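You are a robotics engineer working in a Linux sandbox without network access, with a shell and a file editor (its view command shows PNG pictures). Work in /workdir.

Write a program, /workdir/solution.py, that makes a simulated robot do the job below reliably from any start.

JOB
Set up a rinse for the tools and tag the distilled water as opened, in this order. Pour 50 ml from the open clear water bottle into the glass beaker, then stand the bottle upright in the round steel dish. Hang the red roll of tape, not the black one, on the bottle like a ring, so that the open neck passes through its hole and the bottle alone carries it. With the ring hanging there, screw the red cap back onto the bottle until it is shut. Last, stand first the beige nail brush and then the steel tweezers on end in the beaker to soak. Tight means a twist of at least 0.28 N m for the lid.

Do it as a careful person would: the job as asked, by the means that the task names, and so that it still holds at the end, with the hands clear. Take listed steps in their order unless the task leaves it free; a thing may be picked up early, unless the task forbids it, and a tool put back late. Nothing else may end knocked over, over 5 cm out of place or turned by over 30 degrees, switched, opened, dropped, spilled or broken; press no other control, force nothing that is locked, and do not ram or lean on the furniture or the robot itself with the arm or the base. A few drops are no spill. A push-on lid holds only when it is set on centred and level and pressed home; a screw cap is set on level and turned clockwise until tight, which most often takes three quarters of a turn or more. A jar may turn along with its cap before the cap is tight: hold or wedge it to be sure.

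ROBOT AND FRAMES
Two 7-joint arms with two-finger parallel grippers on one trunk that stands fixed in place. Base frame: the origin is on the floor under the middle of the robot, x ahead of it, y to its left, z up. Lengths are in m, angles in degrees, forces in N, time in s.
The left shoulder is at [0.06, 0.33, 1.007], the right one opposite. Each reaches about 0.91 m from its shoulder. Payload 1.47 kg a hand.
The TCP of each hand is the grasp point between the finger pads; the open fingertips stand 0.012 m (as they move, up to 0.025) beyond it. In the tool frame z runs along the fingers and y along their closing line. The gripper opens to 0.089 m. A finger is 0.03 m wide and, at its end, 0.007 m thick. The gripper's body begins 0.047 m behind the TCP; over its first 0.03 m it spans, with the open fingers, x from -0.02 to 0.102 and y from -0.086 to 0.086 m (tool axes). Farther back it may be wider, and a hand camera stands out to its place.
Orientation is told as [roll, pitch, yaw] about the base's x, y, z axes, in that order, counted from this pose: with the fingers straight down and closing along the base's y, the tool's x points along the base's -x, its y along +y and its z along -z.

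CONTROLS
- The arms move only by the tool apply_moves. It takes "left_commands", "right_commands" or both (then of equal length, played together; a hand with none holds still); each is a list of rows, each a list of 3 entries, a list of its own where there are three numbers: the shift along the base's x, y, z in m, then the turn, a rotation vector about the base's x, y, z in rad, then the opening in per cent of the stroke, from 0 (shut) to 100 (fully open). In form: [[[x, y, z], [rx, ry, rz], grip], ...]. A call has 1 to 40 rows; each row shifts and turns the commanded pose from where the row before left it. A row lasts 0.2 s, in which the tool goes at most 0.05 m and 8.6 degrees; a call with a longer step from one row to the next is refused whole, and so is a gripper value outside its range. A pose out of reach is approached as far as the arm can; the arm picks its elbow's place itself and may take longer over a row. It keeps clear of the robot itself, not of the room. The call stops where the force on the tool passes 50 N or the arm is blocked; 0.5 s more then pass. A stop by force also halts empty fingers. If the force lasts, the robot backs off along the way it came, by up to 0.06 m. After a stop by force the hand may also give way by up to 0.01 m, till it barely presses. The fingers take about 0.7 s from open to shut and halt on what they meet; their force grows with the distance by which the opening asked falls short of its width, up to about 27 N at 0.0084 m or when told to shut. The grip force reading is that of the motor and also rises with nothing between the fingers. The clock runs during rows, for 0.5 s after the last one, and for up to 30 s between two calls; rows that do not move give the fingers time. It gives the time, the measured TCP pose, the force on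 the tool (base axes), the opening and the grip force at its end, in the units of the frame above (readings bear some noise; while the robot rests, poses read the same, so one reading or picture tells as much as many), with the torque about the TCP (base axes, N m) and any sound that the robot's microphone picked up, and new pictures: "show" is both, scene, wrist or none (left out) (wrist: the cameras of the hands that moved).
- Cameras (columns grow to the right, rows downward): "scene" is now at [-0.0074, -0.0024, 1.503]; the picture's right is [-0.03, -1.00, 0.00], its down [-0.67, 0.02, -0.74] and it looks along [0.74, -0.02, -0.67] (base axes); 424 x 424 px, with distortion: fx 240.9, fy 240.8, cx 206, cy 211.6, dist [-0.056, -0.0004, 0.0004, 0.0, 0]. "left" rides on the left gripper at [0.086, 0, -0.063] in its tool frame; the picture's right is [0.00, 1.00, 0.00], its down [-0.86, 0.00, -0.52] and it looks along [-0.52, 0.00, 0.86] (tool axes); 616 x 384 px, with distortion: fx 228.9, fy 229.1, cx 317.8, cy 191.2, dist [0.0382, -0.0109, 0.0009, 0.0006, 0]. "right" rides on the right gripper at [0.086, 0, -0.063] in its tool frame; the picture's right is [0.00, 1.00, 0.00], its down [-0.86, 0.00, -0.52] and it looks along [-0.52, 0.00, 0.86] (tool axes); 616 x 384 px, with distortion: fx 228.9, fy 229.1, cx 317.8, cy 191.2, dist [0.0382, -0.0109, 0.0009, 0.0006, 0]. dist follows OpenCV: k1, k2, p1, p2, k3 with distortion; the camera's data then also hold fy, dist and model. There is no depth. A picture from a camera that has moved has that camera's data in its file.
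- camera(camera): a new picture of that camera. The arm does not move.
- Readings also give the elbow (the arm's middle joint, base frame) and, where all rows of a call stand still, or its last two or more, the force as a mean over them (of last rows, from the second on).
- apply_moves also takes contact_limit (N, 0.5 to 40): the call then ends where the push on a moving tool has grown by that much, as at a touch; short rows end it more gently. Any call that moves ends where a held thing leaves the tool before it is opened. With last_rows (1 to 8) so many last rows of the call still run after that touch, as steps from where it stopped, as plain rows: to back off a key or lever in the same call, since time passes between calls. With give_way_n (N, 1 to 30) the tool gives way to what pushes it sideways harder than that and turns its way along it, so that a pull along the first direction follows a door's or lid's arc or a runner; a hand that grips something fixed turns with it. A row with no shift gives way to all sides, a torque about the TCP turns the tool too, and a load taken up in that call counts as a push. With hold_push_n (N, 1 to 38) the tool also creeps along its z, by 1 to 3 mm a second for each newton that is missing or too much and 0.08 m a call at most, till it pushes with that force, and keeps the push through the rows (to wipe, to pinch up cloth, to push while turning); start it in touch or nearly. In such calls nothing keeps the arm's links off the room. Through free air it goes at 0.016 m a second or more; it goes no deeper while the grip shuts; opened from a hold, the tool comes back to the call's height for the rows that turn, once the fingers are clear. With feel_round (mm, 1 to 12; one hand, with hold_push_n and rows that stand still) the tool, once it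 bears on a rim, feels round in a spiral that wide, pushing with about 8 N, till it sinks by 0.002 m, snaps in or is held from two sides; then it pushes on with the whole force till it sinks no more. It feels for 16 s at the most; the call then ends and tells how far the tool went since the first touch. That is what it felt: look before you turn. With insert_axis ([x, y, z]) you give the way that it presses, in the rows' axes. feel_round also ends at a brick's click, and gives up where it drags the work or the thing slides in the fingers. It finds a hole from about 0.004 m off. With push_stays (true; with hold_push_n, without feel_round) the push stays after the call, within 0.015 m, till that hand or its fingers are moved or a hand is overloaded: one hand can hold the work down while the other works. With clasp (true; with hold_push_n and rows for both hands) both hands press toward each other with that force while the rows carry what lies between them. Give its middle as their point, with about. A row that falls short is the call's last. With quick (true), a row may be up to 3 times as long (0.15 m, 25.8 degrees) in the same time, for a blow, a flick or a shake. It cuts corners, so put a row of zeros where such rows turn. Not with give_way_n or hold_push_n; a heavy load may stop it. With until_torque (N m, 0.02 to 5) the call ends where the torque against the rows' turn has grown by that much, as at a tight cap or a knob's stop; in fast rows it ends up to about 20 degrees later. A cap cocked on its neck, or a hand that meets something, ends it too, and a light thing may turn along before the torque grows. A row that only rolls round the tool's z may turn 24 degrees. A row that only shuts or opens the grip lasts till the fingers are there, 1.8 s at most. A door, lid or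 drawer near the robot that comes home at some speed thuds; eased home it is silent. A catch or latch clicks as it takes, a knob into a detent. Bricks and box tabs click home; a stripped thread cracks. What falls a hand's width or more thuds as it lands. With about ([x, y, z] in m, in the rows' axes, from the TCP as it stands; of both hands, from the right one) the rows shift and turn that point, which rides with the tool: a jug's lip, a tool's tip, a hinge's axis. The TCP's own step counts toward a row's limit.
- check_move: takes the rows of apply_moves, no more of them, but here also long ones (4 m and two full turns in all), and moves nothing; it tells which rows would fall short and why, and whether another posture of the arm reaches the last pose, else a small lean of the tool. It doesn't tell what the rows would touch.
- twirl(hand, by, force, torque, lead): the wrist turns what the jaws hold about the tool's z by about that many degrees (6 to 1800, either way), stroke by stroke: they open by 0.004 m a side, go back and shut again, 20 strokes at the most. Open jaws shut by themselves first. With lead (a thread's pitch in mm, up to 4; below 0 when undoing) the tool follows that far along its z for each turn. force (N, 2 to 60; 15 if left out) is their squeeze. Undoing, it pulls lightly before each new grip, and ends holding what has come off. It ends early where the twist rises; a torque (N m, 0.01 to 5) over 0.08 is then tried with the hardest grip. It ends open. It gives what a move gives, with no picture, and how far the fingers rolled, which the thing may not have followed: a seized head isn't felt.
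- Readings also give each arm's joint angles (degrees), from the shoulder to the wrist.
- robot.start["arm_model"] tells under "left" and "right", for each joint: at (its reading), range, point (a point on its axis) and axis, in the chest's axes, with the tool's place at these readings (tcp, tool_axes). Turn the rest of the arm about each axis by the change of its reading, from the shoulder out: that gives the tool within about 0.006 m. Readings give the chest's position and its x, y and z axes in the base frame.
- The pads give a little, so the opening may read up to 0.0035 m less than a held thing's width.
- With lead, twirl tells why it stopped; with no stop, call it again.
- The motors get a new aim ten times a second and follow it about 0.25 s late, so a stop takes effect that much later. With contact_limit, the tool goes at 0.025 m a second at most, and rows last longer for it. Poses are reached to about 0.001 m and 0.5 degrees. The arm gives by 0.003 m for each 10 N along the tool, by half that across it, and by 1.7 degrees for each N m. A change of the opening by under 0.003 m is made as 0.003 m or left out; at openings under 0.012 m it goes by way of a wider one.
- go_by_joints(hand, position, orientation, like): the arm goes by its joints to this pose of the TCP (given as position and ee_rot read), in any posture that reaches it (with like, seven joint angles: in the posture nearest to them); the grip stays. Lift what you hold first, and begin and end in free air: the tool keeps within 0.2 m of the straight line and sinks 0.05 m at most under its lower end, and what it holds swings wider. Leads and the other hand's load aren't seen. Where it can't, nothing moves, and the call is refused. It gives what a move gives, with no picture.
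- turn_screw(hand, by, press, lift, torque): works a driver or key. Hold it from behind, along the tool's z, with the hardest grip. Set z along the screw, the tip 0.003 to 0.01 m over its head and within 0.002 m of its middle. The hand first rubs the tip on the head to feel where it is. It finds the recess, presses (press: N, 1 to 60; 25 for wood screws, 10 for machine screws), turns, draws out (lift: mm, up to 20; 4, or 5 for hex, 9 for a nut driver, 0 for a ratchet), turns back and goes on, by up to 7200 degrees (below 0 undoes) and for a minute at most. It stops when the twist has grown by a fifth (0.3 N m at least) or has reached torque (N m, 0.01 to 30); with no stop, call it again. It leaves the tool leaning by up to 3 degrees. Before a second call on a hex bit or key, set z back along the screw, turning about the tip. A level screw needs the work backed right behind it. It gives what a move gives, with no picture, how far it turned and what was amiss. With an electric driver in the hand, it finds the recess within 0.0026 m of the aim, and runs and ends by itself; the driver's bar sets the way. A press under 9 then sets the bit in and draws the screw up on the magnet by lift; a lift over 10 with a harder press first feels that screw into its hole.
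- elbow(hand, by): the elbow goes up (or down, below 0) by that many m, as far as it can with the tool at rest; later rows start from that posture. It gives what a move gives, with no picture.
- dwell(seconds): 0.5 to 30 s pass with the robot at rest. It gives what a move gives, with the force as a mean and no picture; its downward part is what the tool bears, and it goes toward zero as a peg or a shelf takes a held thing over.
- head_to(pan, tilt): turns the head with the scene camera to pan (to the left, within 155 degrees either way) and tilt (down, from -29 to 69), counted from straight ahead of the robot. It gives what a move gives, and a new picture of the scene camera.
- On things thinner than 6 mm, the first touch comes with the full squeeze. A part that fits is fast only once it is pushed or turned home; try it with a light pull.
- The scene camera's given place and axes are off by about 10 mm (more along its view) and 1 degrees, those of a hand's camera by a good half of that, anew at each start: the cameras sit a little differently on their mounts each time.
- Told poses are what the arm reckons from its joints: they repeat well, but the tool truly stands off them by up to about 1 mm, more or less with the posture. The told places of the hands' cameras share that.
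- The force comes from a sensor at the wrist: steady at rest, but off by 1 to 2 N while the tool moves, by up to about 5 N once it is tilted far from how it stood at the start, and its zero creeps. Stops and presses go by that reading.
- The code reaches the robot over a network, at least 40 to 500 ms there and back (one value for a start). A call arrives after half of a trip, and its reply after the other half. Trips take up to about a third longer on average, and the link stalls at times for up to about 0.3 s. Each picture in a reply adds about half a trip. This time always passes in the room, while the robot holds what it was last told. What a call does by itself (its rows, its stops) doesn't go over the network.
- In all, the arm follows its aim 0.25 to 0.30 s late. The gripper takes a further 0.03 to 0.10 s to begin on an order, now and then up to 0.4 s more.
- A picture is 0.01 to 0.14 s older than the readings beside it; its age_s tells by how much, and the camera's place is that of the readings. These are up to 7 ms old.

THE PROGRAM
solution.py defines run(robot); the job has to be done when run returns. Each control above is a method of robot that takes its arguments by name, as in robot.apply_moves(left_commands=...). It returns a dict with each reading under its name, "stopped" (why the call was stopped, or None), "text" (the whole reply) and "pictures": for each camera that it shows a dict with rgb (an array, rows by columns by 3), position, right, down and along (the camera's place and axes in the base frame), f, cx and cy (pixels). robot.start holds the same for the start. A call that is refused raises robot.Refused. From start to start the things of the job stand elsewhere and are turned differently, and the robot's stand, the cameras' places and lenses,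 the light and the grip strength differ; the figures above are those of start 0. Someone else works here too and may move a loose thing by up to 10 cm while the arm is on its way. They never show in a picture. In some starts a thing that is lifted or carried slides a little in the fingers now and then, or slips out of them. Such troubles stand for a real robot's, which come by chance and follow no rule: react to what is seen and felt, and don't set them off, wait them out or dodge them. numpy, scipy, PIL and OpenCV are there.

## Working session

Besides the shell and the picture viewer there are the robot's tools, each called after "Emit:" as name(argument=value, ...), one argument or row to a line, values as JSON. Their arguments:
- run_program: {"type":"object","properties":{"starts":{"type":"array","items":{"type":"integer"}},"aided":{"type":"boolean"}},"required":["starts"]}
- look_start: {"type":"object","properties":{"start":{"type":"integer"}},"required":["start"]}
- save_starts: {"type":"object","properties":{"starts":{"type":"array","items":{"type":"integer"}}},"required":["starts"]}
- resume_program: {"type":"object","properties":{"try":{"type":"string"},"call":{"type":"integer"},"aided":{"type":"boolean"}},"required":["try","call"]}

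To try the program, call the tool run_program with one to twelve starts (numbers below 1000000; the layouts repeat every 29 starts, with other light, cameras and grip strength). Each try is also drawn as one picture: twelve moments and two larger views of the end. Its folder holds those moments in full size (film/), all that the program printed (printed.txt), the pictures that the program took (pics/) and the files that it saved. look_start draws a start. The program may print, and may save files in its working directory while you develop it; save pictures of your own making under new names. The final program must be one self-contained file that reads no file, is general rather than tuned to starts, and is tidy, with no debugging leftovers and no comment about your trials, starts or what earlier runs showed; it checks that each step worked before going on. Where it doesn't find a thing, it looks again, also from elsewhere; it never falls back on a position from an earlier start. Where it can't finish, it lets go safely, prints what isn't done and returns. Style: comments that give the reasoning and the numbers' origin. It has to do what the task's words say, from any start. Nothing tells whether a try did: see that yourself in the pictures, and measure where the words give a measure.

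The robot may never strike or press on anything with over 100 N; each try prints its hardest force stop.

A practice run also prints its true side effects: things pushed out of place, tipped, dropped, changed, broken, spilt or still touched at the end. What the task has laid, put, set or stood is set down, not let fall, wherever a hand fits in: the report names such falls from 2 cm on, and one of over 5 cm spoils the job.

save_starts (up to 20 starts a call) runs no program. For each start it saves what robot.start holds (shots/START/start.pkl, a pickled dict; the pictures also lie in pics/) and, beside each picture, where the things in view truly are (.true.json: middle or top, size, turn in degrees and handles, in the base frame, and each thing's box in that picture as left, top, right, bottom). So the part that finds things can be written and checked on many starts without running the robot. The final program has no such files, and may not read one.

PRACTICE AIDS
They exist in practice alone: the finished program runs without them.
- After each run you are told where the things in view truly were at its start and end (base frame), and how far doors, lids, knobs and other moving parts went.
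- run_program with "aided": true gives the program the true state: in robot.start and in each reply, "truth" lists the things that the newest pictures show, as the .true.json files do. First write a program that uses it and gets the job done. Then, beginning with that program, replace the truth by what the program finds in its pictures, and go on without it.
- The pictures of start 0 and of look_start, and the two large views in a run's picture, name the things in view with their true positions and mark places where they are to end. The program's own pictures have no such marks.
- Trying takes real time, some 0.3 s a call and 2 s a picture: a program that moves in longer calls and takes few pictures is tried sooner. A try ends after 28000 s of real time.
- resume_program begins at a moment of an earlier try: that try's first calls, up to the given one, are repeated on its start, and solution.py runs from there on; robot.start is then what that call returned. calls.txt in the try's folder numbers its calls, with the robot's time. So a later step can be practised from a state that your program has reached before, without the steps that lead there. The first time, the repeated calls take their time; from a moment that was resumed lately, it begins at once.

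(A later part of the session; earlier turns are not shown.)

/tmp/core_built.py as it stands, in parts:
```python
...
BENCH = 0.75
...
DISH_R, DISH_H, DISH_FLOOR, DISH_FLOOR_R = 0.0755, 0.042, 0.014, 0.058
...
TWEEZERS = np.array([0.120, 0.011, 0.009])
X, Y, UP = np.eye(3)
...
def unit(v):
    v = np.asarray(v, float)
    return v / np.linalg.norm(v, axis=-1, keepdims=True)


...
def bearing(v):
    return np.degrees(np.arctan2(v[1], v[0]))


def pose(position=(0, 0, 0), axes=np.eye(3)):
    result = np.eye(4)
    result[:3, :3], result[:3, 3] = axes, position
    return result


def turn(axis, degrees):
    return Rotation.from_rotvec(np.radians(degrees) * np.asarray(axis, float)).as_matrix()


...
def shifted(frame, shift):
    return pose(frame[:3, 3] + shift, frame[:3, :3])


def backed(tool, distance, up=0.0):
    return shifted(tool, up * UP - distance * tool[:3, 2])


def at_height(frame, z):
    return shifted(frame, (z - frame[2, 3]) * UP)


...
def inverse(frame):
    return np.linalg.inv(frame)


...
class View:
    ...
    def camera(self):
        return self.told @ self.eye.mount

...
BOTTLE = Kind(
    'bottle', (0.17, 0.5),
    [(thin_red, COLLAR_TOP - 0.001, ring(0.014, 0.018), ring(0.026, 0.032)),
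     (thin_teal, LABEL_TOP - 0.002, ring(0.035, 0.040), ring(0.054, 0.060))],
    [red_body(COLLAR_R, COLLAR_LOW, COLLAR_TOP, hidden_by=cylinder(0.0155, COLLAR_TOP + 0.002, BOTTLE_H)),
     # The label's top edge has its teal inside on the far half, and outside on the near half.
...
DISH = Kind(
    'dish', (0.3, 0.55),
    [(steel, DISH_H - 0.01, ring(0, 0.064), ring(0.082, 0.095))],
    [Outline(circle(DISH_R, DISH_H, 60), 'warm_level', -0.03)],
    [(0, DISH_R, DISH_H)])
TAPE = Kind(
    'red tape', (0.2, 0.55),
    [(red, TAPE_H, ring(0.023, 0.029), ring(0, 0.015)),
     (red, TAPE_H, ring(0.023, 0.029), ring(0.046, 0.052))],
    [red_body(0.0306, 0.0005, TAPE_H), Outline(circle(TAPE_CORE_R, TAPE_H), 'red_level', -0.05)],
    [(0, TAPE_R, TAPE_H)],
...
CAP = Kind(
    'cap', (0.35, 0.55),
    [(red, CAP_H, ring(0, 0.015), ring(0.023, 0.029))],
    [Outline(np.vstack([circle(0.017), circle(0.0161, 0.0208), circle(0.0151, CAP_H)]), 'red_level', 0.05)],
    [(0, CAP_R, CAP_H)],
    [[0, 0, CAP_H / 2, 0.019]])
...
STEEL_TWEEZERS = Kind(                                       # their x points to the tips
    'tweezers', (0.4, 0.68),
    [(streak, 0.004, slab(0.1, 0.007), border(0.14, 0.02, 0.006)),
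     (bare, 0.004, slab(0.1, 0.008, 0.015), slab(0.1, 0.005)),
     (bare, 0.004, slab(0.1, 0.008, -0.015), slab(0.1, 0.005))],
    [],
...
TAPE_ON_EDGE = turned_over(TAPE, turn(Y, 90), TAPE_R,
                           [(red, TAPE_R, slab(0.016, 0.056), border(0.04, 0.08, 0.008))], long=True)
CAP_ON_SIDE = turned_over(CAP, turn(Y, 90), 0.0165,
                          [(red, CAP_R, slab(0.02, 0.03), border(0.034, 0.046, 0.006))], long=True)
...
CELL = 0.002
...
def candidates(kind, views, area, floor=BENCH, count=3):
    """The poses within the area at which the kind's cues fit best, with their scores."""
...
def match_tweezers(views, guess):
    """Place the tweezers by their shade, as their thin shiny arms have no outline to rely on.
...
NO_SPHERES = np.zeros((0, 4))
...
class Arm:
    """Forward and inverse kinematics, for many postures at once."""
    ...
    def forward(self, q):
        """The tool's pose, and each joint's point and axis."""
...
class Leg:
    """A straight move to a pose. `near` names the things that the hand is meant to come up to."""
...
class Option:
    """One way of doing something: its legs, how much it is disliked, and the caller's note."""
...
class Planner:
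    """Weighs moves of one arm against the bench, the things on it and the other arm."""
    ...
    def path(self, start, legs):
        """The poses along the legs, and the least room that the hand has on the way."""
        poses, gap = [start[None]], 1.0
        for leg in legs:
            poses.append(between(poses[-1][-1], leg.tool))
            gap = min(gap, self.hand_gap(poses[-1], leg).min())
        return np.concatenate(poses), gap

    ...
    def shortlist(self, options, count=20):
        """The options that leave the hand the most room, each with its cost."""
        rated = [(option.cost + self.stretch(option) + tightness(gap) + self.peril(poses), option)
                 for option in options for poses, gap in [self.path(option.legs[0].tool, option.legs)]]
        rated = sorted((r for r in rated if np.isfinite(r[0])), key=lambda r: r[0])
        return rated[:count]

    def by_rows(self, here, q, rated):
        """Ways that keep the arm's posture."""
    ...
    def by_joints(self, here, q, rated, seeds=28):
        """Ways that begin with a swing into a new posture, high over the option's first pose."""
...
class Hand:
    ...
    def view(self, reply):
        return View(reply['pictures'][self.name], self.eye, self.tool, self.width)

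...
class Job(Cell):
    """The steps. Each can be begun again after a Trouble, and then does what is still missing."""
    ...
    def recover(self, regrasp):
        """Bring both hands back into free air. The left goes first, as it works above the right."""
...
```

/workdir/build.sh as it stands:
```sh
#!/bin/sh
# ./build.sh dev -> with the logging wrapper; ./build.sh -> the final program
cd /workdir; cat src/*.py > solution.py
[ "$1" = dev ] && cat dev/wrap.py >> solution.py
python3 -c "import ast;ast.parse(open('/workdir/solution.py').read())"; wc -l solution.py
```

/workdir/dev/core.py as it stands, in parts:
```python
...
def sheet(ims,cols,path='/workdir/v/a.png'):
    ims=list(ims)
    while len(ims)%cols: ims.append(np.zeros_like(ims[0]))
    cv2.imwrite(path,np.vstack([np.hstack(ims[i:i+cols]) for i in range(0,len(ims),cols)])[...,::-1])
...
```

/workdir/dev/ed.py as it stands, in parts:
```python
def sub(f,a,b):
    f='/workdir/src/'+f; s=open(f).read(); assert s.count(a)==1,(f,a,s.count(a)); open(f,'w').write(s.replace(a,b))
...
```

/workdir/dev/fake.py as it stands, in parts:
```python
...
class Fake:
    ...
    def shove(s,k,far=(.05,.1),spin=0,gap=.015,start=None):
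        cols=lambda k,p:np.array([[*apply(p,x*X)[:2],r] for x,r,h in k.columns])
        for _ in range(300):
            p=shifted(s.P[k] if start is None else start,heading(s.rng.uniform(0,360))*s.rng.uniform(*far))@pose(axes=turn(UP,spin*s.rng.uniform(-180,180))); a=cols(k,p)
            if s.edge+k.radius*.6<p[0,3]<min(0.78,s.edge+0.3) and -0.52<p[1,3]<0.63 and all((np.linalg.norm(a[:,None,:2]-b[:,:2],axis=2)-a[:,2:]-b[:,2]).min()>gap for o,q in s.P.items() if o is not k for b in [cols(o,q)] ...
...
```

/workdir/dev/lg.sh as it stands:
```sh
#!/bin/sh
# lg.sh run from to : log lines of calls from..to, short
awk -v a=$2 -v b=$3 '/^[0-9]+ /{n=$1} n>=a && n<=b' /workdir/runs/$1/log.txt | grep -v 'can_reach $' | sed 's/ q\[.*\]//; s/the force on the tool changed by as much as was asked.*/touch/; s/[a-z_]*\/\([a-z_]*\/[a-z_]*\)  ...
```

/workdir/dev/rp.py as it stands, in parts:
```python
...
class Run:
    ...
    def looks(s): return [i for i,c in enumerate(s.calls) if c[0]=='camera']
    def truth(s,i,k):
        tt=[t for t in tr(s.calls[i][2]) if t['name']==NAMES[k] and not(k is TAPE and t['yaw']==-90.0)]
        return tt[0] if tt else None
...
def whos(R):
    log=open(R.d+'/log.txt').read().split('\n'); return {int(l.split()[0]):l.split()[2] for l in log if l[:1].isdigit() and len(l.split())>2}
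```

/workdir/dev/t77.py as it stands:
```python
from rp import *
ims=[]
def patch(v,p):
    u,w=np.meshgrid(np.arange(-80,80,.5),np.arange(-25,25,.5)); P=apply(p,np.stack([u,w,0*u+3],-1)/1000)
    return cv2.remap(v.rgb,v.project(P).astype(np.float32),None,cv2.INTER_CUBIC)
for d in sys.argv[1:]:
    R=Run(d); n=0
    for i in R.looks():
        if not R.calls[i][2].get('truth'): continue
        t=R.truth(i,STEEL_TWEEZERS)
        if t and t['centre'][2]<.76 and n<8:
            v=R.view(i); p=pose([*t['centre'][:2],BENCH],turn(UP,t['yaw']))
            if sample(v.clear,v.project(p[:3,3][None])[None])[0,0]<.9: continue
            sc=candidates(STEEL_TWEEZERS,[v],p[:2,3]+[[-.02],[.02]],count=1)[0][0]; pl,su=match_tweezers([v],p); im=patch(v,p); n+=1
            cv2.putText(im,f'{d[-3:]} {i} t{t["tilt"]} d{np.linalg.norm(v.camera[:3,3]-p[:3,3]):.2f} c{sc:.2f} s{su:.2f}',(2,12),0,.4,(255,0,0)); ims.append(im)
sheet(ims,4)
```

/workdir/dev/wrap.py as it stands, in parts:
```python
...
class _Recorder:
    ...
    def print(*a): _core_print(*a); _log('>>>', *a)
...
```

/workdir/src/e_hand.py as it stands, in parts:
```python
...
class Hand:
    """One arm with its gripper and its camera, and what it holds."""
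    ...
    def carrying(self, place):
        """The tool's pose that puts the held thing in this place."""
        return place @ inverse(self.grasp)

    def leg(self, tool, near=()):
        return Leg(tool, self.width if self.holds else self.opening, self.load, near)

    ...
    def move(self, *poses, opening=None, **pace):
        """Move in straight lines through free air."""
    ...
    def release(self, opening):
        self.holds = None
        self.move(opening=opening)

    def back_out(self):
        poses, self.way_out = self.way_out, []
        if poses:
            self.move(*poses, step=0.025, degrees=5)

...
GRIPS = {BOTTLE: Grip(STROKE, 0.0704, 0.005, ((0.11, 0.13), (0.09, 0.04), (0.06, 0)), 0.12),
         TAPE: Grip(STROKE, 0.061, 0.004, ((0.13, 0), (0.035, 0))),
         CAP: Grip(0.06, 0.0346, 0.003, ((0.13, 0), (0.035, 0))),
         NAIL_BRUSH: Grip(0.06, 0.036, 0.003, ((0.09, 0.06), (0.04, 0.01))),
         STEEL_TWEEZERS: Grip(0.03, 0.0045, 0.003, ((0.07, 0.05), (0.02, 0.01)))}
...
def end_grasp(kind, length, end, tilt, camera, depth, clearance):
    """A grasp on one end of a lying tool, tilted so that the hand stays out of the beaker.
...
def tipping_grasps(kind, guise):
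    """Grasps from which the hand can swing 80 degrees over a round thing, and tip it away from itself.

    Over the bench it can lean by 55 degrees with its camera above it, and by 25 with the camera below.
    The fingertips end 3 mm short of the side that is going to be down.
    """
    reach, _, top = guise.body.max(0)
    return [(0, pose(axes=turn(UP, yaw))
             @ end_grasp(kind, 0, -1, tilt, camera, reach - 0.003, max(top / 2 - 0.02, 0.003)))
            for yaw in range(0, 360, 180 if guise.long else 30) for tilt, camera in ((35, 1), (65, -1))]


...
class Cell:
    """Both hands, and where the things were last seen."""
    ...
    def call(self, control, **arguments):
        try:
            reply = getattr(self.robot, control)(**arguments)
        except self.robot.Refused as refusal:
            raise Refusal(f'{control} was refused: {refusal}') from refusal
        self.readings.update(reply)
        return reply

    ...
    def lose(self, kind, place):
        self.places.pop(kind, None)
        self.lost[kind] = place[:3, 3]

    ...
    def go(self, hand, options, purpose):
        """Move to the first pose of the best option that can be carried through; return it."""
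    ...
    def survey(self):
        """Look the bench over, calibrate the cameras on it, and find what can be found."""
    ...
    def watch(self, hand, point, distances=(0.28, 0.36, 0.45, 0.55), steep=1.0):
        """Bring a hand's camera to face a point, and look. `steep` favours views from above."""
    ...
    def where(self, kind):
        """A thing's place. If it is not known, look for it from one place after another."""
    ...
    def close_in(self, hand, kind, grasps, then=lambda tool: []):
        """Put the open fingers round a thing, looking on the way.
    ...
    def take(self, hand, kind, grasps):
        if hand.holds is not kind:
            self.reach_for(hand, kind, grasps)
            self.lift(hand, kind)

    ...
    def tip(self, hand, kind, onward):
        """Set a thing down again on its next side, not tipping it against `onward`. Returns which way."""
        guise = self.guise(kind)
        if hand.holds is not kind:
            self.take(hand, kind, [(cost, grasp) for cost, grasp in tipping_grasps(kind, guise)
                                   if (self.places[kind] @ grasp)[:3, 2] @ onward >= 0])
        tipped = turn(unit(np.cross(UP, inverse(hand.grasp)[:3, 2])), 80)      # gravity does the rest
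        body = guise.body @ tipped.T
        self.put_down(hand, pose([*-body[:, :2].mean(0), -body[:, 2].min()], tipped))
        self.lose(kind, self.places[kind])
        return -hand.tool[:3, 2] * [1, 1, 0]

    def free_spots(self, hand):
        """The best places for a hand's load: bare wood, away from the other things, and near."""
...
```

```bash
cd /workdir/dev && cat > /tmp/e2.py <<'E'
from ed import *
sub('e_hand.py','can swing 80 degrees','can swing 85 degrees')
sub('e_hand.py','lean by 55 degrees with its camera above it, and by 25 with','lean by 57 degrees with its camera above it, and by 28 with')
sub('e_hand.py','((35, 1), (65, -1))','((33, 1), (62, -1))')
sub('e_hand.py','[:3, 2])), 80) ','[:3, 2])), 85) ')
E
PYTHONPATH=. python3 /tmp/e2.py
cat > e_tip.py <<'E'

# ---- experiment: lay things the wrong way up, picture them, and set them right
def _experiment(rec):
    job = Job(rec); job.survey(); R, L = job.right, job.left
    def pictures(hand, kind, spot, aside=0.1):
        for dist, steep, off in (((0.34, 0.42), 4, aside), ((0.2, 0.26), 10, 0), ((0.25, 0.3), -3, 0)):
            try: job.watch(hand, spot + [0, off, 0], dist, steep)
            except Trouble as t: print('watch', t); continue
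            c, yaw, tilt, n = rec.truth[kind.name]
            if n == rec.n: spot = np.r_[c[:2], BENCH]
        print(kind.name, 'lies', c, yaw, tilt, n == rec.n, 'call', rec.n)
        return c, yaw, tilt
    def name(kind): return [k for k, v in globals().items() if v is job.guise(kind)][0]
    def attempt(f, *a):
        for _ in range(3):
            try: return f(*a)
            except Trouble as t: print(f.__name__, t); job.recover(False)
    def tip(kind, onward):
        if not L.holds: job.where(kind)
        print('  seen as', name(kind)); return job.tip(L, kind, onward)
    def flat():
        job.take(R, STEEL_TWEEZERS, [(0, end_grasp(STEEL_TWEEZERS, TWEEZERS[0], -1, t, c, 0.021, 0.0005)) for t in (90, 70) for c in (1, -1)])
        spots = job.free_spots(R)[:5]
        job.go(R, [Option([R.leg(R.carrying(pose(s[:3, 3] + 0.045 * UP, turn(UP, yaw) @ turn(X, roll))), (STEEL_TWEEZERS,))], c) for c, s in spots for yaw in range(0, 360, 30) for roll in (-70, 70)], 'to drop')
        p = R.thing; R.release(0.02); R.move(backed(R.tool, 0.06, 0.05)); job.lose(STEEL_TWEEZERS, p)
        pictures(R, STEEL_TWEEZERS, np.r_[p[:2, 3], BENCH]); pictures(R, STEEL_TWEEZERS, np.r_[p[:2, 3], BENCH] + [0.04, 0, 0], -0.1)
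    attempt(flat)
    d = attempt(tip, CAP, np.zeros(3))
    if d is not None:
        pictures(L, CAP, np.r_[job.lost[CAP][:2], BENCH])
        d = attempt(tip, CAP, d)
    if d is not None:
        pictures(L, CAP, np.r_[job.lost[CAP][:2], BENCH]); attempt(job.where, CAP); print('  seen as', name(CAP))
    d = attempt(tip, TAPE, np.zeros(3))
    if d is not None:
        pictures(L, TAPE, np.r_[job.lost[TAPE][:2], BENCH]); attempt(job.set_upright, L, TAPE); print('  seen as', name(TAPE), rec.truth['red tape'])
_core_run = _experiment
E
cat > /tmp/t.py <<'E'
import sys; sys.path.insert(0,'/workdir/dev')
from fake import *
# kinematic feasibility of the tipping moves, over layouts, places and headings
rng=np.random.default_rng(0); res=[]
for i in range(0,29,2):
    F=Fake(i); job=Job(F); job.places=dict(F.P); job.area=np.array([[F.edge,-.55],[F.edge+.36,.7]]); job.places[BOTTLE]=shifted(at_height(F.P[DISH],BENCH),DISH_FLOOR*UP); F.P[BOTTLE]=job.places[BOTTLE]
    C.View=FakeView; C.bench_map=lambda v,f,h,a:(np.ones(np.ceil((a[1]-a[0])/CELL).astype(int)[::-1],np.float32),None)
    C.Cell.confirm=lambda s,k,v,trust=1:s.places[k]; C.Cell.glance=lambda s,v:None; C.Hand.look=lambda s:None
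    kind,guise=[(CAP,CAP_ON_SIDE),(TAPE,TAPE_ON_EDGE)][i%4//2]
    F.shove(kind,(0.1,.25),1,0.02,F.P[DISH]); job.places[kind]=F.P[kind]; job.guises[kind]=guise; job.places.pop(TAPE if kind is CAP else None,None)
    for both in (0,):
        try:
            job.close_in(job.left,kind,tipping_grasps(kind,guise)); job.left.opening=0; job.left.holds=kind; job.left.grasp=inverse(job.left.tool)@job.places.pop(kind); F.w['left']=GRIPS[kind].width
            C.Hand.command=lambda s,c,**a:s.cell.call(c,**a); job.left.way_out=[shifted(job.left.tool,.055*UP)]; job.left.back_out(); t=F.t; job.tip(job.left,kind,np.zeros(3)); r=f'ok {F.swings} {t:.0f} {F.t:.0f}'
        except Trouble as t: r=str(t)
    print(i,kind.name,(F.P[kind][:2,3]-F.P[DISH][:2,3]),r)
E
export OMP_NUM_THREADS=1 OPENBLAS_NUM_THREADS=1; python3 /tmp/t.py
```

```text
0 cap [-0.09  0.23] ok 0 11 24
2 red tape [-0.01  0.14] ok 0 12 24
4 cap [ 0.17 -0.06] the left hand has no free way to the cap
6 red tape [ 0.1  -0.13] ok 2 11 30
8 cap [ 0.01 -0.18] ok 1 13 26
10 red tape [ 0.13 -0.04] the left hand has no free way to the red tape
12 cap [-0.09  0.24] ok 0 12 23
14 red tape [ 0.08 -0.13] the left hand has no free way to the red tape
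16 cap [-0.09  0.23] ok 0 11 23
18 red tape [0.11 0.1 ] ok 1 14 27
20 cap [-0.02 -0.2 ] ok 0 11 26
22 red tape [-0.09  0.1 ] ok 0 11 23
24 cap [-0.09  0.23] ok 4 16 35
26 red tape [-0.05 -0.22] ok 1 11 26
28 cap [ 0.03 -0.15] the left hand has no free way to the cap
```

```bash
cd /workdir && ./build.sh dev && cat dev/e_tip.py >> solution.py
```

```text
2381 solution.py
```

Emit:
run_program(
  starts=[304,305,306,307],
  aided=true,
)

```text
start 304: the program ran to its end; ended at 215 s after 143 calls; force stops 0; side effects: none; picture: runs/026_start304/film.png
truly, at the start (base frame, m): distilled water bottle middle [0.642, 0.099, 0.871], turned -175.0 degrees; lab beaker middle [0.527, 0.069, 0.797], turned 91.0 degrees; parts dish top [0.665, 0.27, 0.764], turned -90.0 degrees; insulating tape middle [0.53, 0.361, 0.759], turned -23.0 degrees; nail brush middle [0.651, -0.319, 0.767], turned 36.0 degrees; tweezers middle [0.69, -0.01, 0.754], turned 0.0 degrees
truly, at the end (base frame, m): distilled water bottle middle [0.642, 0.099, 0.871], turned -175.0 degrees; lab beaker middle [0.527, 0.069, 0.797], turned 91.0 degrees; parts dish top [0.665, 0.27, 0.764], turned -90.0 degrees; insulating tape middle [0.617, 0.423, 0.759], turned -73.0 degrees; nail brush middle [0.651, -0.319, 0.767], turned 36.0 degrees; beaker top [0.527, 0.071, 0.754], turned 91.0 degrees; tweezers middle [0.575, -0.131, 0.755], turned -56.0 degrees; steel parts dish middle [0.665, 0.27, 0.771], turned -90.0 degrees; insulating tape middle [0.625, 0.51, 0.759], turned -90.0 degrees; circuit board middle [0.806, 0.318, 0.76], turned -86.0 degrees; lid middle [0.561, 0.576, 0.761], turned 24.0 degrees; soldering iron middle [0.822, 0.472, 0.788], turned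 -90.0 degrees; iron stand middle [0.822, 0.468, 0.773], turned -90.0 degrees; circuit board middle [0.806, 0.228, 0.76], turned -114.0 degrees; circuit board middle [0.884, 0.304, 0.76], turned -59.0 degrees; solder wick middle [0.795, 0.165, 0.754], turned -115.0 degrees
truly, parts that move: tester dial turns from 0 (shut) to 180 (open) degrees: 0 at the start, 0 to 0 on the way, 0 at the end; copy socket jaw slides from 0 (shut) to 5 (open) mm: 0 at the start, 0 to 0 on the way, 0 at the end; check button slides from 0 (shut) to 3 (open) mm: -0 at the start, -0 to -0 on the way, -0 at the end; write button slides from 0 (shut) to 3 (open) mm: -0 at the start, -0 to -0 on the way, -0 at the end; eraser timer dial turns from 0 (shut) to 270 (open) degrees: 0 at the start, 0 to 0 on the way, 0 at the end; tester bay spring slides from 0 (shut) to 4 (open) mm: -0 at the start, -0 to -0 on the way, -0 at the end; copy socket lever turns from 0 (shut) to 80 (open) degrees: 0 at the start, 0 to 0 on the way, 0 at the end; first charger bay spring slides from 0 (shut) to 4 (open) mm: -0 at the start, -0 to -0 on the way, -0 at the end
tweezers lies [ 0.575 -0.131  0.755] -56.0 178 True call 31
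tweezers lies [ 0.575 -0.131  0.755] -56.0 178 True call 40
  seen as CAP
cap lies [0.562 0.574 0.767] 56.0 90 True call 68
  seen as CAP_ON_SIDE
cap lies [0.561 0.576 0.761] 24.0 180 True call 95
  seen as CAP_ON_HEAD
  seen as TAPE
red tape lies [0.568 0.467 0.781] -135.0 90 True call 122
  seen as TAPE (array([0.617, 0.423, 0.759]), -73.0, 0, 143)

start 305: the program ran to its end; ended at 250 s after 145 calls; force stops 0; side effects: tape tipped; picture: runs/026_start305/film.png
truly, at the start (base frame, m): distilled water bottle middle [0.707, 0.027, 0.871], turned -83.0 degrees; lab beaker middle [0.543, -0.036, 0.797], turned 165.0 degrees; parts dish top [0.591, 0.358, 0.764], turned 177.0 degrees; insulating tape middle [0.536, 0.626, 0.759], turned 53.0 degrees; nail brush middle [0.724, -0.266, 0.767], turned 19.0 degrees; tweezers middle [0.563, -0.223, 0.754], turned 17.0 degrees; lid middle [0.57, 0.17, 0.761], turned -90.0 degrees
truly, at the end (base frame, m): distilled water bottle middle [0.707, 0.027, 0.871], turned -83.0 degrees; lab beaker middle [0.543, -0.036, 0.797], turned 165.0 degrees; parts dish top [0.591, 0.358, 0.764], turned 177.0 degrees; insulating tape middle [0.745, 0.308, 0.781], turned -27.0 degrees; nail brush middle [0.724, -0.266, 0.767], turned 19.0 degrees; tweezers middle [0.583, -0.415, 0.754], turned -66.0 degrees; steel parts dish middle [0.591, 0.358, 0.771], turned 177.0 degrees; circuit board middle [0.806, 0.318, 0.76], turned -86.0 degrees; circuit board middle [0.806, 0.228, 0.76], turned -114.0 degrees; insulating tape middle [0.625, 0.51, 0.759], turned -90.0 degrees; solder wick middle [0.795, 0.164, 0.754], turned -115.0 degrees; circuit board middle [0.884, 0.304, 0.76], turned -59.0 degrees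; iron stand middle [0.822, 0.467, 0.773], turned -90.0 degrees; case screw middle [0.868, 0.236, 0.753], turned -70.0 degrees; soldering iron middle [0.823, 0.472, 0.788], turned -90.0 degrees; case screw middle [0.858, 0.187, 0.753], turned 110.0 degrees
truly, parts that move: copy socket lever turns from 0 (shut) to 80 (open) degrees: 0 at the start, 0 to 0 on the way, 0 at the end; tester dial turns from 0 (shut) to 180 (open) degrees: 0 at the start, 0 to 0 on the way, 0 at the end; copy socket jaw slides from 0 (shut) to 5 (open) mm: 0 at the start, 0 to 0 on the way, 0 at the end; top desk pedestal drawer slides from 0 (shut) to 455 (open) mm: 0 at the start, 0 to 0 on the way, 0 at the end; second charger bay spring slides from 0 (shut) to 4 (open) mm: -0 at the start, -0 to -0 on the way, -0 at the end; first charger bay spring slides from 0 (shut) to 4 (open) mm: -0 at the start, -0 to -0 on the way, -0 at the end; write button slides from 0 (shut) to 3 (open) mm: -0 at the start, -0 to -0 on the way, -0 at the end; tester bay spring slides from 0 (shut) to 4 (open) mm: -0 at the start, -0 to -0 on the way, -0 at the end
tweezers lies [ 0.583 -0.415  0.754] -66.0 90 True call 28
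tweezers lies [ 0.583 -0.415  0.754] -66.0 90 True call 37
  seen as CAP
cap lies [0.531 0.127 0.767] 36.0 90 True call 63
  seen as CAP_ON_SIDE
cap lies [0.528 0.126 0.761] 57.0 180 True call 90
  seen as CAP_ON_HEAD
  seen as TAPE
red tape lies [0.648 0.634 0.781] -2.0 90 True call 117
set_upright the red tape slipped out of the fingers
set_upright the fingers shut to 19 mm, not on the red tape
set_upright the red tape had been moved
  seen as TAPE_ON_EDGE (array([0.745, 0.308, 0.781]), -27.0, 90, 144)

start 306: the program ran to its end; ended at 248 s after 156 calls; force stops 0; side effects: none; picture: runs/026_start306/film.png
truly, at the start (base frame, m): distilled water bottle middle [0.629, -0.031, 0.871], turned 123.0 degrees; lab beaker middle [0.693, -0.254, 0.797], turned -67.0 degrees; parts dish top [0.665, 0.22, 0.764], turned -90.0 degrees; insulating tape middle [0.61, 0.558, 0.759], turned 15.0 degrees; nail brush middle [0.62, -0.457, 0.767], turned 40.0 degrees; beaker top [0.694, -0.255, 0.754], turned -67.0 degrees; tweezers middle [0.529, -0.26, 0.754], turned 88.0 degrees
truly, at the end (base frame, m): distilled water bottle middle [0.629, -0.031, 0.871], turned 123.0 degrees; lab beaker middle [0.693, -0.254, 0.797], turned -67.0 degrees; parts dish top [0.665, 0.22, 0.764], turned -90.0 degrees; insulating tape middle [0.56, 0.648, 0.759], turned 18.0 degrees; nail brush middle [0.62, -0.457, 0.767], turned 40.0 degrees; beaker top [0.694, -0.255, 0.754], turned -67.0 degrees; tweezers middle [0.584, -0.168, 0.754], turned -40.0 degrees; insulating tape middle [0.625, 0.46, 0.759], turned -90.0 degrees; lid middle [0.56, 0.407, 0.767], turned 41.0 degrees; video adapter cover middle [0.543, 0.929, 0.776], turned -37.0 degrees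; soldering station switch middle [0.887, 0.546, 0.82], turned to -0.0 degrees (shut 0.0, open 44.0); opened home computer middle [0.653, 1.01, 0.789], turned -37.0 degrees; soldering iron middle [0.823, 0.422, 0.788], turned -90.0 degrees; temperature dial middle [0.888, 0.566, 0.781], turned to 0.0 degrees (shut 0.0, open 270.0); rechargeable battery middle [0.791, -0.484, 0.757], turned -76.0 degrees; iron cord middle [0.898, 0.651, 0.755]
truly, parts that move: soldering station switch turns from 0 (shut) to 44 (open) degrees: -0 at the start, -0 to -0 on the way, -0 at the end; copy socket jaw slides from 0 (shut) to 5 (open) mm: 0 at the start, 0 to 0 on the way, 0 at the end; tester dial turns from 0 (shut) to 180 (open) degrees: 0 at the start, 0 to 0 on the way, 0 at the end; tester bay spring slides from 0 (shut) to 4 (open) mm: -0 at the start, -0 to -0 on the way, -0 at the end; top desk pedestal drawer slides from 0 (shut) to 455 (open) mm: 0 at the start, 0 to 0 on the way, 0 at the end; check button slides from 0 (shut) to 3 (open) mm: -0 at the start, -0 to -0 on the way, -0 at the end; copy socket lever turns from 0 (shut) to 80 (open) degrees: 0 at the start, 0 to 0 on the way, 0 at the end; first charger bay spring slides from 0 (shut) to 4 (open) mm: -0 at the start, -0 to -0 on the way, -0 at the end
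tweezers lies [ 0.584 -0.168  0.754] -40.0 90 True call 28
tweezers lies [ 0.584 -0.168  0.754] -40.0 90 True call 37
  seen as CAP
cap lies [0.564 0.407 0.767] 39.0 90 True call 63
  seen as CAP_ON_SIDE
tip the left hand has no free way to the cap
  seen as CAP_ON_SIDE
tip the left hand has no free way to the cap
  seen as CAP_ON_SIDE
tip the left hand has no free way to the cap
  seen as TAPE
red tape lies [0.559 0.648 0.781] 62.0 90 True call 135
  seen as TAPE (array([0.56 , 0.648, 0.759]), 18.0, 0, 156)

start 307: the program ran to its end; ended at 203 s after 138 calls; force stops 0; side effects: none; picture: runs/026_start307/film.png
truly, at the start (base frame, m): distilled water bottle middle [0.602, -0.012, 0.871], turned 60.0 degrees; lab beaker middle [0.718, -0.141, 0.797], turned -83.0 degrees; parts dish top [0.665, 0.22, 0.764], turned -90.0 degrees; insulating tape middle [0.531, 0.355, 0.759], turned -24.0 degrees; nail brush middle [0.739, -0.32, 0.767], turned -20.0 degrees; beaker top [0.718, -0.143, 0.754], turned -83.0 degrees; tweezers middle [0.686, -0.435, 0.754], turned -155.0 degrees; lid middle [0.57, 0.12, 0.761], turned -90.0 degrees
truly, at the end (base frame, m): distilled water bottle middle [0.602, -0.012, 0.871], turned 60.0 degrees; lab beaker middle [0.718, -0.141, 0.797], turned -83.0 degrees; parts dish top [0.665, 0.22, 0.764], turned -90.0 degrees; insulating tape middle [0.62, 0.379, 0.759], turned -2.0 degrees; nail brush middle [0.739, -0.32, 0.767], turned -20.0 degrees; tweezers middle [0.589, -0.372, 0.754], turned 90.0 degrees; insulating tape middle [0.625, 0.46, 0.759], turned -90.0 degrees; soldering iron middle [0.822, 0.422, 0.788], turned -90.0 degrees; iron stand middle [0.822, 0.418, 0.773], turned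 -90.0 degrees; steel parts dish middle [0.665, 0.22, 0.771], turned -90.0 degrees; lid middle [0.56, 0.586, 0.761], turned 59.0 degrees; circuit board middle [0.806, 0.268, 0.76], turned -86.0 degrees; soldering station switch middle [0.887, 0.546, 0.82], turned to -0.0 degrees (shut 0.0, open 44.0); temperature dial middle [0.888, 0.566, 0.781], turned to 0.0 degrees (shut 0.0, open 270.0); circuit board middle [0.806, 0.178, 0.76], turned -114.0 degrees; circuit board middle [0.884, 0.254, 0.76], turned -59.0 degrees
truly, parts that move: soldering station switch turns from 0 (shut) to 44 (open) degrees: -0 at the start, -0 to -0 on the way, -0 at the end; copy socket jaw slides from 0 (shut) to 5 (open) mm: 0 at the start, 0 to 0 on the way, 0 at the end; tester dial turns from 0 (shut) to 180 (open) degrees: 0 at the start, 0 to 0 on the way, 0 at the end; tester bay spring slides from 0 (shut) to 4 (open) mm: -0 at the start, -0 to -0 on the way, -0 at the end; contact cleaner bottle trigger turns from 0 (shut) to 20 (open) degrees: -0 at the start, -0 to -0 on the way, -0 at the end; top desk pedestal drawer slides from 0 (shut) to 455 (open) mm: 0 at the start, 0 to 0 on the way, 0 at the end; first charger bay spring slides from 0 (shut) to 4 (open) mm: -0 at the start, -0 to -0 on the way, -0 at the end; second charger bay spring slides from 0 (shut) to 4 (open) mm: -0 at the start, -0 to -0 on the way, -0 at the end
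tweezers lies [ 0.589 -0.372  0.754] 90.0 0 True call 28
tweezers lies [ 0.589 -0.372  0.754] 90.0 0 True call 37
  seen as CAP
cap lies [0.562 0.556 0.767] 54.0 90 True call 63
  seen as CAP_ON_SIDE
cap lies [0.56  0.586 0.761] 59.0 180 True call 90
  seen as CAP_ON_HEAD
  seen as TAPE
red tape lies [0.565 0.447 0.781] 44.0 90 True call 117
  seen as TAPE (array([0.62 , 0.379, 0.759]), -2.0, 0, 138)
```

```bash
cd /workdir/dev; cat > t112.py <<'E'
from t89 import *
from t77 import patch
out=[]
for d in ['026_start305','026_start306','026_start304']:
    R=Run(d); W=whos(R)
    for i in R.looks():
        if 'flat/pictures' in W[i]:
            t=R.truth(i,STEEL_TWEEZERS)
            if not t: continue
            v=R.view(i); p=pose([*t['centre'][:2],BENCH],turn(UP,t['yaw'])); sc=candidates(STEEL_TWEEZERS,[v],p[:2,3]+[[-.02],[.02]],count=1)[0][0]; pl,su=match_tweezers([v],p); im=patch(v,p); e=inverse(p)@pl
            cv2.putText(im,f'{d[-3:]} {i} el{np.degrees(np.arcsin(unit(v.camera[:3,3]-p[:3,3])[2])):.0f} d{np.linalg.norm(v.camera[:3,3]-p[:3,3]):.2f} c{sc:.2f} s{su:.2f} {e[0,3]*1000:.0f},{e[1,3]*1000:.0f},{bearing(e[:3,0]):.0f}',(2,12),0,.4,(255,0,0)); out.append(im)
sheet(out,3)
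E
sed -i 's/^for d in sys.argv\[1:\]:/for d in sys.argv[1:]*(__name__=="__main__"):/; s/^sheet(ims,4)/if ims: sheet(ims,4)/' t77.py; python3 t112.py; W=190 ./lg.sh 026_start305 118 145 | grep -v 'fit red\|look left'; sed -n '/^118 /,$p' ../runs/026_start305/log.txt | grep -E 'fit red|cand red|TRUE' | cut -c1-110 | head -50
```

```text
119 208.7 _experiment/attempt/set_upright/where/go/move l (634.3,645.8,996.4) x^64.9 w88.9 F[-0.1,-0.4,-0.4]
      cand red tape [0.31, 0.3, 0.18]
      cand red tape [0.94, 0.51, 0.24]
122 214.2 _experiment/attempt/set_upright/tip/take/reach_for/go/move l (644.4,556.1,901.5) x^118.2 w88.9 F[-0.1,0.1,0.2]
      fit dish 0.00 at (590.6,359.7,770.0) lean 0.0 d(0.0,0.0,0.0) err (-0.4,1.7,0.0)
      cand dish [0.07, 0.06, 0.0]
124 216.8 _experiment/attempt/set_upright/tip/take/close_in/move l (646.1,604.1,816.1) x^117.9 w88.9 F[-0.3,-0.8,-0.4]
      fit dish 0.00 at (590.6,359.7,770.0) lean 0.0 d(0.0,0.0,0.0) err (-0.4,1.7,0.0)
      cand dish [0.03, 0.01, 0.01]
126 219.9 _experiment/attempt/set_upright/tip/take/close_in/touch l (647.2,619.1,786.9) x^117.6 w88.9 F[0.0,0.0,0.5]
127 221.9 _experiment/attempt/set_upright/tip/take/seize/move l (646.4,618.9,786.9) x^118.0 w61.2 F[-0.3,-0.2,0.3]
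128 223.7 _experiment/attempt/set_upright/tip/take/back_out/move l (646.4,619.5,842.1) x^118.0 w9.5 F[-0.2,-0.1,-0.1] STOP stopped in row 4 (left hand): the held thing left the tool; the com
>>> set_upright the red tape slipped out of the fingers
129 225.2 _experiment/attempt/release/move l (646.2,619.5,842.0) x^118.0 w28.7 F[0.0,0.0,-0.2]
131 229.8 _experiment/attempt/set_upright/where/go/move l (632.6,636.5,995.4) x^65.2 w88.9 F[-0.5,-0.1,-0.1]
      TRUE red tape (648.0,634.0,781.0) -> (735.0,313.0,781.0) yaw 103.0 tilt 90
      cand red tape [0.28, 0.27, 0.22]
      cand red tape [0.84, 0.54, 0.48]
134 234.6 _experiment/attempt/set_upright/tip/take/reach_for/go/move l (684.7,338.5,899.6) x^70.0 w88.9 F[-0.2,0.5,0.1]
      fit bottle 0.00 at (707.1,27.6,871.5) lean 0.0 d(0.0,0.0,0.0) err (0.1,0.6,0.5)
      cand bottle [0.0, 0.0, 0.0]
      fit dish 0.90 at (590.0,358.8,770.0) lean 0.0 d(-0.6,-0.9,0.0) err (-1.0,0.8,0.0)
136 237.1 _experiment/attempt/set_upright/tip/take/close_in/move l (714.5,323.0,809.0) x^70.0 w88.9 F[-0.2,-0.3,-0.1]
      fit bottle 0.00 at (707.1,27.6,871.5) lean 0.0 d(0.0,0.0,0.0) err (0.1,0.6,0.5)
      cand bottle [0.0, 0.0, 0.0]
      fit dish 1.00 at (589.4,359.9,770.0) lean 0.0 d(-1.2,0.1,0.0) err (-1.6,1.9,0.0)
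138 240.2 _experiment/attempt/set_upright/tip/take/close_in/touch l (724.5,318.5,776.5) x^69.9 w88.9 F[-0.4,0.3,0.0]
139 241.9 _experiment/attempt/set_upright/tip/take/reach_for/seize/move l (725.1,319.1,779.2) x^69.7 w18.9 F[0.4,0.5,2.8]
140 243.6 _experiment/attempt/set_upright/tip/take/reach_for/seize/move l (724.7,318.1,776.7) x^69.7 w88.9 F[0.0,0.1,0.0]
>>> set_upright the fingers shut to 19 mm, not on the red tape
141 246.0 _experiment/attempt/back_out/move l (684.3,338.6,899.9) x^70.1 w88.9 F[-0.1,0.1,-0.1]
143 248.4 _experiment/attempt/set_upright/tip/take/reach_for/go/move l (679.4,321.0,898.4) x^69.9 w88.9 F[0.1,0.2,0.1]
      TRUE red tape (735.0,313.0,781.0) -> (745.0,308.0,781.0) yaw -27.0 tilt 90
      cand red tape [0.92, 0.31, 0.25]
>>> set_upright the red tape had been moved
145 250.1 _experiment/attempt/back_out/move l (679.6,320.6,898.8) x^69.9 w88.9 F[0.0,0.1,-0.1]
>>>   seen as TAPE_ON_EDGE (array([0.745, 0.308, 0.781]), -27.0, 90, 144)
      cand red tape [0.31, 0.3, 0.18]
      fit red tape 0.12 at (640.9,652.3,759.5) lean 0.0 d(-3.1,-1.7,0.0) err (-7.1,18.3,-21.5)
      fit red tape 0.18 at (639.6,614.9,759.5) lean 0.0 d(-0.4,2.9,0.0) err (-8.4,-19.1,-21.5)
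      cand red tape [0.94, 0.51, 0.24]
      fit red tape 1.00 at (646.5,634.3,759.5) lean 0.0 d(0.5,0.3,-0.0) err (-1.5,0.3,-21.5)
      fit red tape 0.39 at (853.1,340.3,759.5) lean 0.0 d(-2.9,0.3,-0.0) err (205.1,-293.7,-21.5)
      fit red tape 0.41 at (676.7,633.6,759.5) lean 0.0 d(-9.3,1.6,-0.0) err (28.7,-0.4,-21.5)
      fit red tape 1.00 at (647.4,636.4,759.5) lean 0.0 d(0.9,2.1,0.0) err (-0.6,2.4,-21.5)
      fit red tape 0.73 at (647.2,636.3,759.5) lean 0.0 d(-0.2,-0.1,0.0) err (-0.8,2.3,-21.5)
      TRUE red tape (648.0,634.0,781.0) -> (735.0,313.0,781.0) yaw 103.0 tilt 90
      cand red tape [0.28, 0.27, 0.22]
      fit red tape 0.11 at (716.0,285.3,759.5) lean 0.0 d(0.0,-0.7,-0.0) err (-19.0,-27.7,-21.5)
      fit red tape 0.18 at (753.0,293.9,759.5) lean 0.0 d(-3.0,-0.1,-0.0) err (18.0,-19.1,-21.5)
      fit red tape 0.21 at (856.3,295.6,759.5) lean 0.0 d(0.3,3.6,0.0) err (121.3,-17.4,-21.5)
      cand red tape [0.84, 0.54, 0.48]
      fit red tape 1.00 at (732.1,313.1,759.5) lean 0.0 d(0.1,3.1,-0.0) err (-2.9,0.1,-21.5)
      fit red tape 0.32 at (853.5,338.9,759.5) lean 0.0 d(-2.5,0.9,-0.0) err (118.5,25.9,-21.5)
      fit red tape 0.55 at (725.5,350.1,759.5) lean 0.0 d(-0.5,0.1,-0.0) err (-9.5,37.1,-21.5)
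      fit red tape 1.00 at (733.1,313.5,759.5) lean 0.0 d(1.1,0.4,0.0) err (-1.9,0.5,-21.5)
      fit red tape 0.92 at (732.8,313.7,759.5) lean 0.0 d(-0.3,0.2,0.0) err (-2.2,0.7,-21.5)
      TRUE red tape (735.0,313.0,781.0) -> (745.0,308.0,781.0) yaw -27.0 tilt 90
      fit red tape 0.07 at (732.9,310.3,759.5) lean 0.0 d(0.1,-3.3,-0.0) err (-12.1,2.3,-21.5)
      cand red tape [0.92, 0.31, 0.25]
      fit red tape 1.00 at (744.0,307.9,759.5) lean 0.0 d(-0.8,0.2,-0.0) err (-1.0,-0.1,-21.5)
      fit red tape 0.33 at (844.7,310.0,759.5) lean 0.0 d(-2.1,6.4,0.0) err (99.7,2.0,-21.5)
      fit red tape 0.34 at (777.1,290.9,759.5) lean 0.0 d(-3.7,1.2,0.0) err (32.1,-17.1,-21.5)
```

View /workdir/v/a.png

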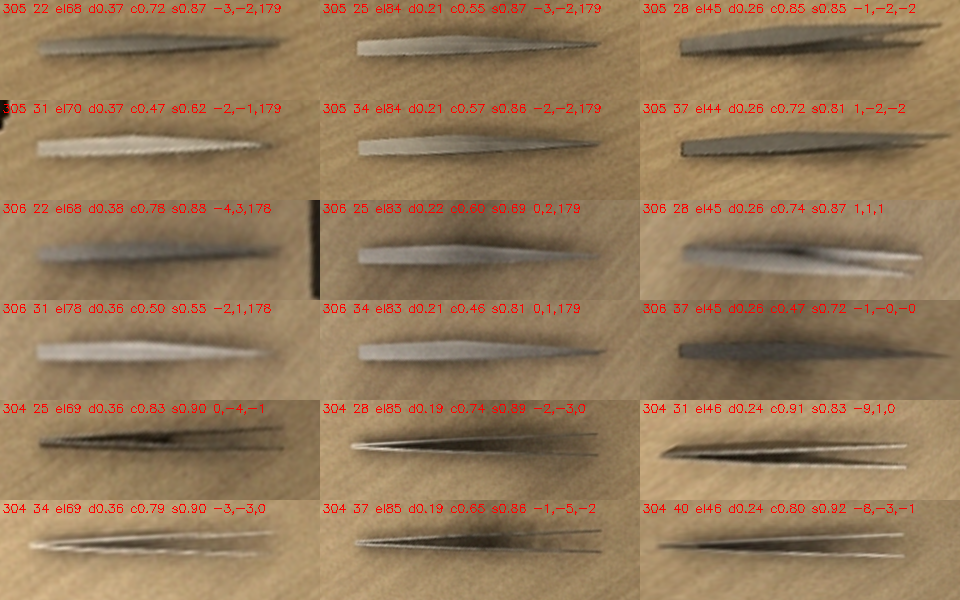

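```bash
cd /workdir/dev && W=170 ./lg.sh 026_start306 44 90 | grep -v 'fit \|look left\|cand' | head -36; cat > /tmp/t.py <<'E'
import sys; sys.path.insert(0,'/workdir/dev')
from rp import *
R=Run('026_start306'); st=R.state[72]
arm=Arm(R.state[0],'left'); 
cols={k:np.array([[*p,r,BENCH+h] for x,r,h in k.columns]) for k,p in ((BOTTLE,(.629,-.031)),(DISH,(.665,.22)),(TAPE,(.61,.558)),(CAP,(.564,.407)))}
pl=Planner(arm,np.array([[.5,-.5,1.1,.1]]),cols,np.array([.5,-.55]),NO_SPHERES)
place=pose([.564,.407,BENCH],turn(UP,39)); grip=GRIPS[CAP]
import re
for hd in (39,0,90,129):
  place=pose([.564,.407,BENCH],turn(UP,hd))
  for c,g in tipping_grasps(CAP,CAP_ON_SIDE):
    tool=place@g; legs=[Leg(backed(tool,*s),grip.opening,near=(CAP,)) for s in (*grip.stages,(0,0))]; legs[0].near=()
    o=Option(legs); rated=pl.shortlist([o]); q=np.radians(st['left_joint angles']); here=arm.forward(q[None])[0][0]
    print(hd,tool[:3,2],tool[:3,0],round(pl.path(legs[0].tool,legs)[1],3),[round(r[0],2) for r in rated],[round(w.cost,1) for w in pl.by_rows(here,q,rated)][:2],sorted(round(w.cost,1) for w in pl.by_joints(here,q,rated))[:3])
E
python3 /tmp/t.py
```

```text
45 82.3 _experiment/attempt/tip/tip/take/close_in/touch l (560.9,120.2,781.1) x^118.0 w60.0 F[0.0,0.0,0.4]
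46 84.2 _experiment/attempt/tip/tip/take/seize/move l (560.6,120.3,781.0) x^118.0 w34.5 F[-0.4,0.0,0.2]
47 85.8 _experiment/attempt/tip/tip/take/back_out/move l (560.1,120.4,836.0) x^117.9 w34.5 F[-0.4,0.1,0.2]
      TRUE cap (570.0,120.0,761.0) -> (570.0,120.0,816.0) yaw -90.0 tilt 0
50 93.8 _experiment/attempt/tip/tip/go/move l (550.3,420.1,835.8) x^32.7 w33.9 F[-0.3,0.3,-0.2]
51 94.9 _experiment/attempt/tip/put_down/move l (550.6,420.0,820.6) x^33.1 w33.9 F[0.0,0.3,0.2]
52 98.4 _experiment/attempt/tip/put_down/touch l (551.0,419.7,778.9) x^33.0 w33.9 F[-0.3,0.6,0.6] STOP stopped in row 14 (left hand): touch
53 99.8 _experiment/attempt/tip/tip/release/move l (551.0,419.7,778.9) x^33.0 w60.3 F[-0.1,0.5,0.0]
54 102.0 _experiment/attempt/tip/tip/back_out/move l (481.7,504.9,849.5) x^33.0 w60.3 F[-0.2,0.3,-0.2]
56 104.7 _experiment/pictures/go/move l (557.5,503.3,996.2) x^65.1 w88.8 F[-0.2,0.2,-0.1]
      TRUE cap (570.0,120.0,816.0) -> (564.0,407.0,767.0) yaw 39.0 tilt 90
59 108.5 _experiment/pictures/go/move l (564.2,436.1,857.3) x^65.1 w88.8 F[-0.1,0.0,0.0]
62 111.5 _experiment/pictures/go/move l (564.5,327.9,885.7) x^104.1 w88.8 F[-0.2,-0.1,0.3]
>>> cap lies [0.564 0.407 0.767] 39.0 90 True call 63
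65 114.7 _experiment/attempt/tip/where/go/move l (568.9,410.7,996.4) x^64.7 w88.8 F[-0.3,0.3,0.0]
>>>   seen as CAP_ON_SIDE
68 118.6 _experiment/attempt/tip/tip/take/reach_for/go/move l (564.1,406.2,906.3) x^90.0 w60.0 F[-0.2,-0.1,0.2]
70 120.8 _experiment/attempt/tip/tip/take/close_in/move l (561.7,405.7,810.7) x^89.9 w60.0 F[0.0,-0.2,0.3]
72 123.8 _experiment/attempt/tip/tip/take/close_in/touch l (563.8,405.4,776.7) x^90.0 w60.0 F[-0.1,-0.3,0.5]
73 125.7 _experiment/attempt/tip/tip/take/reach_for/seize/move l (563.8,405.4,777.0) x^90.0 w35.1 F[0.0,-0.1,0.2]
74 127.3 _experiment/attempt/tip/tip/take/reach_for/back_out/move l (563.5,405.1,832.0) x^90.0 w35.1 F[-0.3,-0.1,0.2]
      TRUE cap (564.0,407.0,767.0) -> (564.0,407.0,822.0) yaw 41.0 tilt 90
77 129.6 _experiment/attempt/tip/tip/take/reach_for/go/move l (560.2,407.1,830.4) x^90.0 w35.1 F[0.0,0.2,0.2]
78 130.6 _experiment/attempt/tip/tip/take/put_down/move l (559.8,406.3,815.1) x^90.0 w35.1 F[-0.2,-0.2,0.1]
79 133.7 _experiment/attempt/tip/tip/take/put_down/touch l (559.5,406.2,776.9) x^90.0 w35.1 F[-0.1,0.2,0.7] STOP stopped in row 12 (left hand): touch
80 134.9 _experiment/attempt/tip/tip/take/reach_for/release/move l (559.4,406.2,776.8) x^90.0 w60.0 F[-0.1,0.1,0.4]
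81 137.1 _experiment/attempt/tip/tip/take/reach_for/back_out/move l (559.0,405.7,907.0) x^90.1 w60.0 F[-0.1,0.0,0.1]
>>> tip the left hand has no free way to the cap
>>>   seen as CAP_ON_SIDE
83 138.9 _experiment/attempt/tip/tip/take/reach_for/go/move l (559.2,405.8,905.3) x^89.9 w60.0 F[-0.2,-0.1,0.5]
      TRUE cap (564.0,407.0,822.0) -> (560.0,408.0,767.0) yaw 39.0 tilt 90
85 141.2 _experiment/attempt/tip/tip/take/close_in/move l (559.4,405.8,811.7) x^90.0 w60.0 F[-0.2,-0.1,0.2]
87 144.2 _experiment/attempt/tip/tip/take/close_in/touch l (559.9,406.4,776.3) x^90.0 w60.0 F[-0.3,0.0,0.1]
88 146.2 _experiment/attempt/tip/tip/take/reach_for/seize/move l (559.9,406.5,776.6) x^90.0 w34.8 F[-0.1,0.0,0.4]
89 147.8 _experiment/attempt/tip/tip/take/reach_for/back_out/move l (560.1,406.6,831.7) x^90.0 w34.8 F[-0.2,0.1,0.2]
      TRUE cap (560.0,408.0,767.0) -> (561.0,408.0,824.0) yaw 43.0 tilt 92
39 [ 0.65  0.53 -0.54] [0.42 0.34 0.84] 0.022 [np.float64(0.13)] [] [np.float64(1.8), np.float64(2.0), np.float64(2.2)]
39 [ 0.36  0.3  -0.88] [-0.69 -0.56 -0.47] 0.033 [np.float64(0.0)] [np.float64(0.2), np.float64(0.3)] [np.float64(0.8), np.float64(0.8), np.float64(0.8)]
39 [-0.65 -0.53 -0.54] [-0.42 -0.34  0.84] 0.006 [] [] []
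39 [-0.36 -0.3  -0.88] [ 0.69  0.56 -0.47] 0.013 [np.float64(1.39)] [np.float64(1.6), np.float64(1.7)] [np.float64(2.3), np.float64(2.3), np.float64(2.3)]
0 [ 0.84  0.   -0.54] [0.54 0.   0.84] 0.026 [np.float64(0.03)] [] []
0 [ 0.47  0.   -0.88] [-0.88  0.   -0.47] 0.05 [np.float64(0.0)] [np.float64(2.6), np.float64(2.8)] [np.float64(0.9), np.float64(1.2), np.float64(1.7)]
0 [-0.84  0.   -0.54] [-0.54  0.    0.84] 0.006 [] [] []
0 [-0.47  0.   -0.88] [ 0.88 -0.   -0.47] 0.013 [np.float64(1.56)] [] []
90 [ 0.    0.84 -0.54] [0.   0.54 0.84] 0.006 [np.float64(1.25)] [] [np.float64(2.4), np.float64(2.4), np.float64(2.4)]
90 [ 0.    0.47 -0.88] [-0.   -0.88 -0.47] 0.013 [np.float64(0.66)] [np.float64(0.8), np.float64(0.9)] [np.float64(1.4), np.float64(1.4), np.float64(1.4)]
90 [-0.   -0.84 -0.54] [-0.   -0.54  0.84] 0.006 [np.float64(1.57)] [np.float64(1.7), np.float64(1.9)] [np.float64(2.4), np.float64(2.4), np.float64(2.5)]
90 [-0.   -0.47 -0.88] [ 0.    0.88 -0.47] 0.013 [np.float64(0.66)] [] [np.float64(1.7), np.float64(1.7), np.float64(1.7)]
129 [-0.53  0.65 -0.54] [-0.34  0.42  0.84] -0.012 [] [] []
129 [-0.3   0.36 -0.88] [ 0.56 -0.69 -0.47] -0.007 [] [] []
129 [ 0.53 -0.65 -0.54] [ 0.34 -0.42  0.84] 0.014 [np.float64(0.56)] [np.float64(0.7), np.float64(0.8)] [np.float64(1.3), np.float64(1.3), np.float64(1.3)]
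129 [ 0.3  -0.36 -0.88] [-0.56  0.69 -0.47] 0.019 [np.float64(0.27)] [] [np.float64(1.3), np.float64(1.3), np.float64(1.3)]
```

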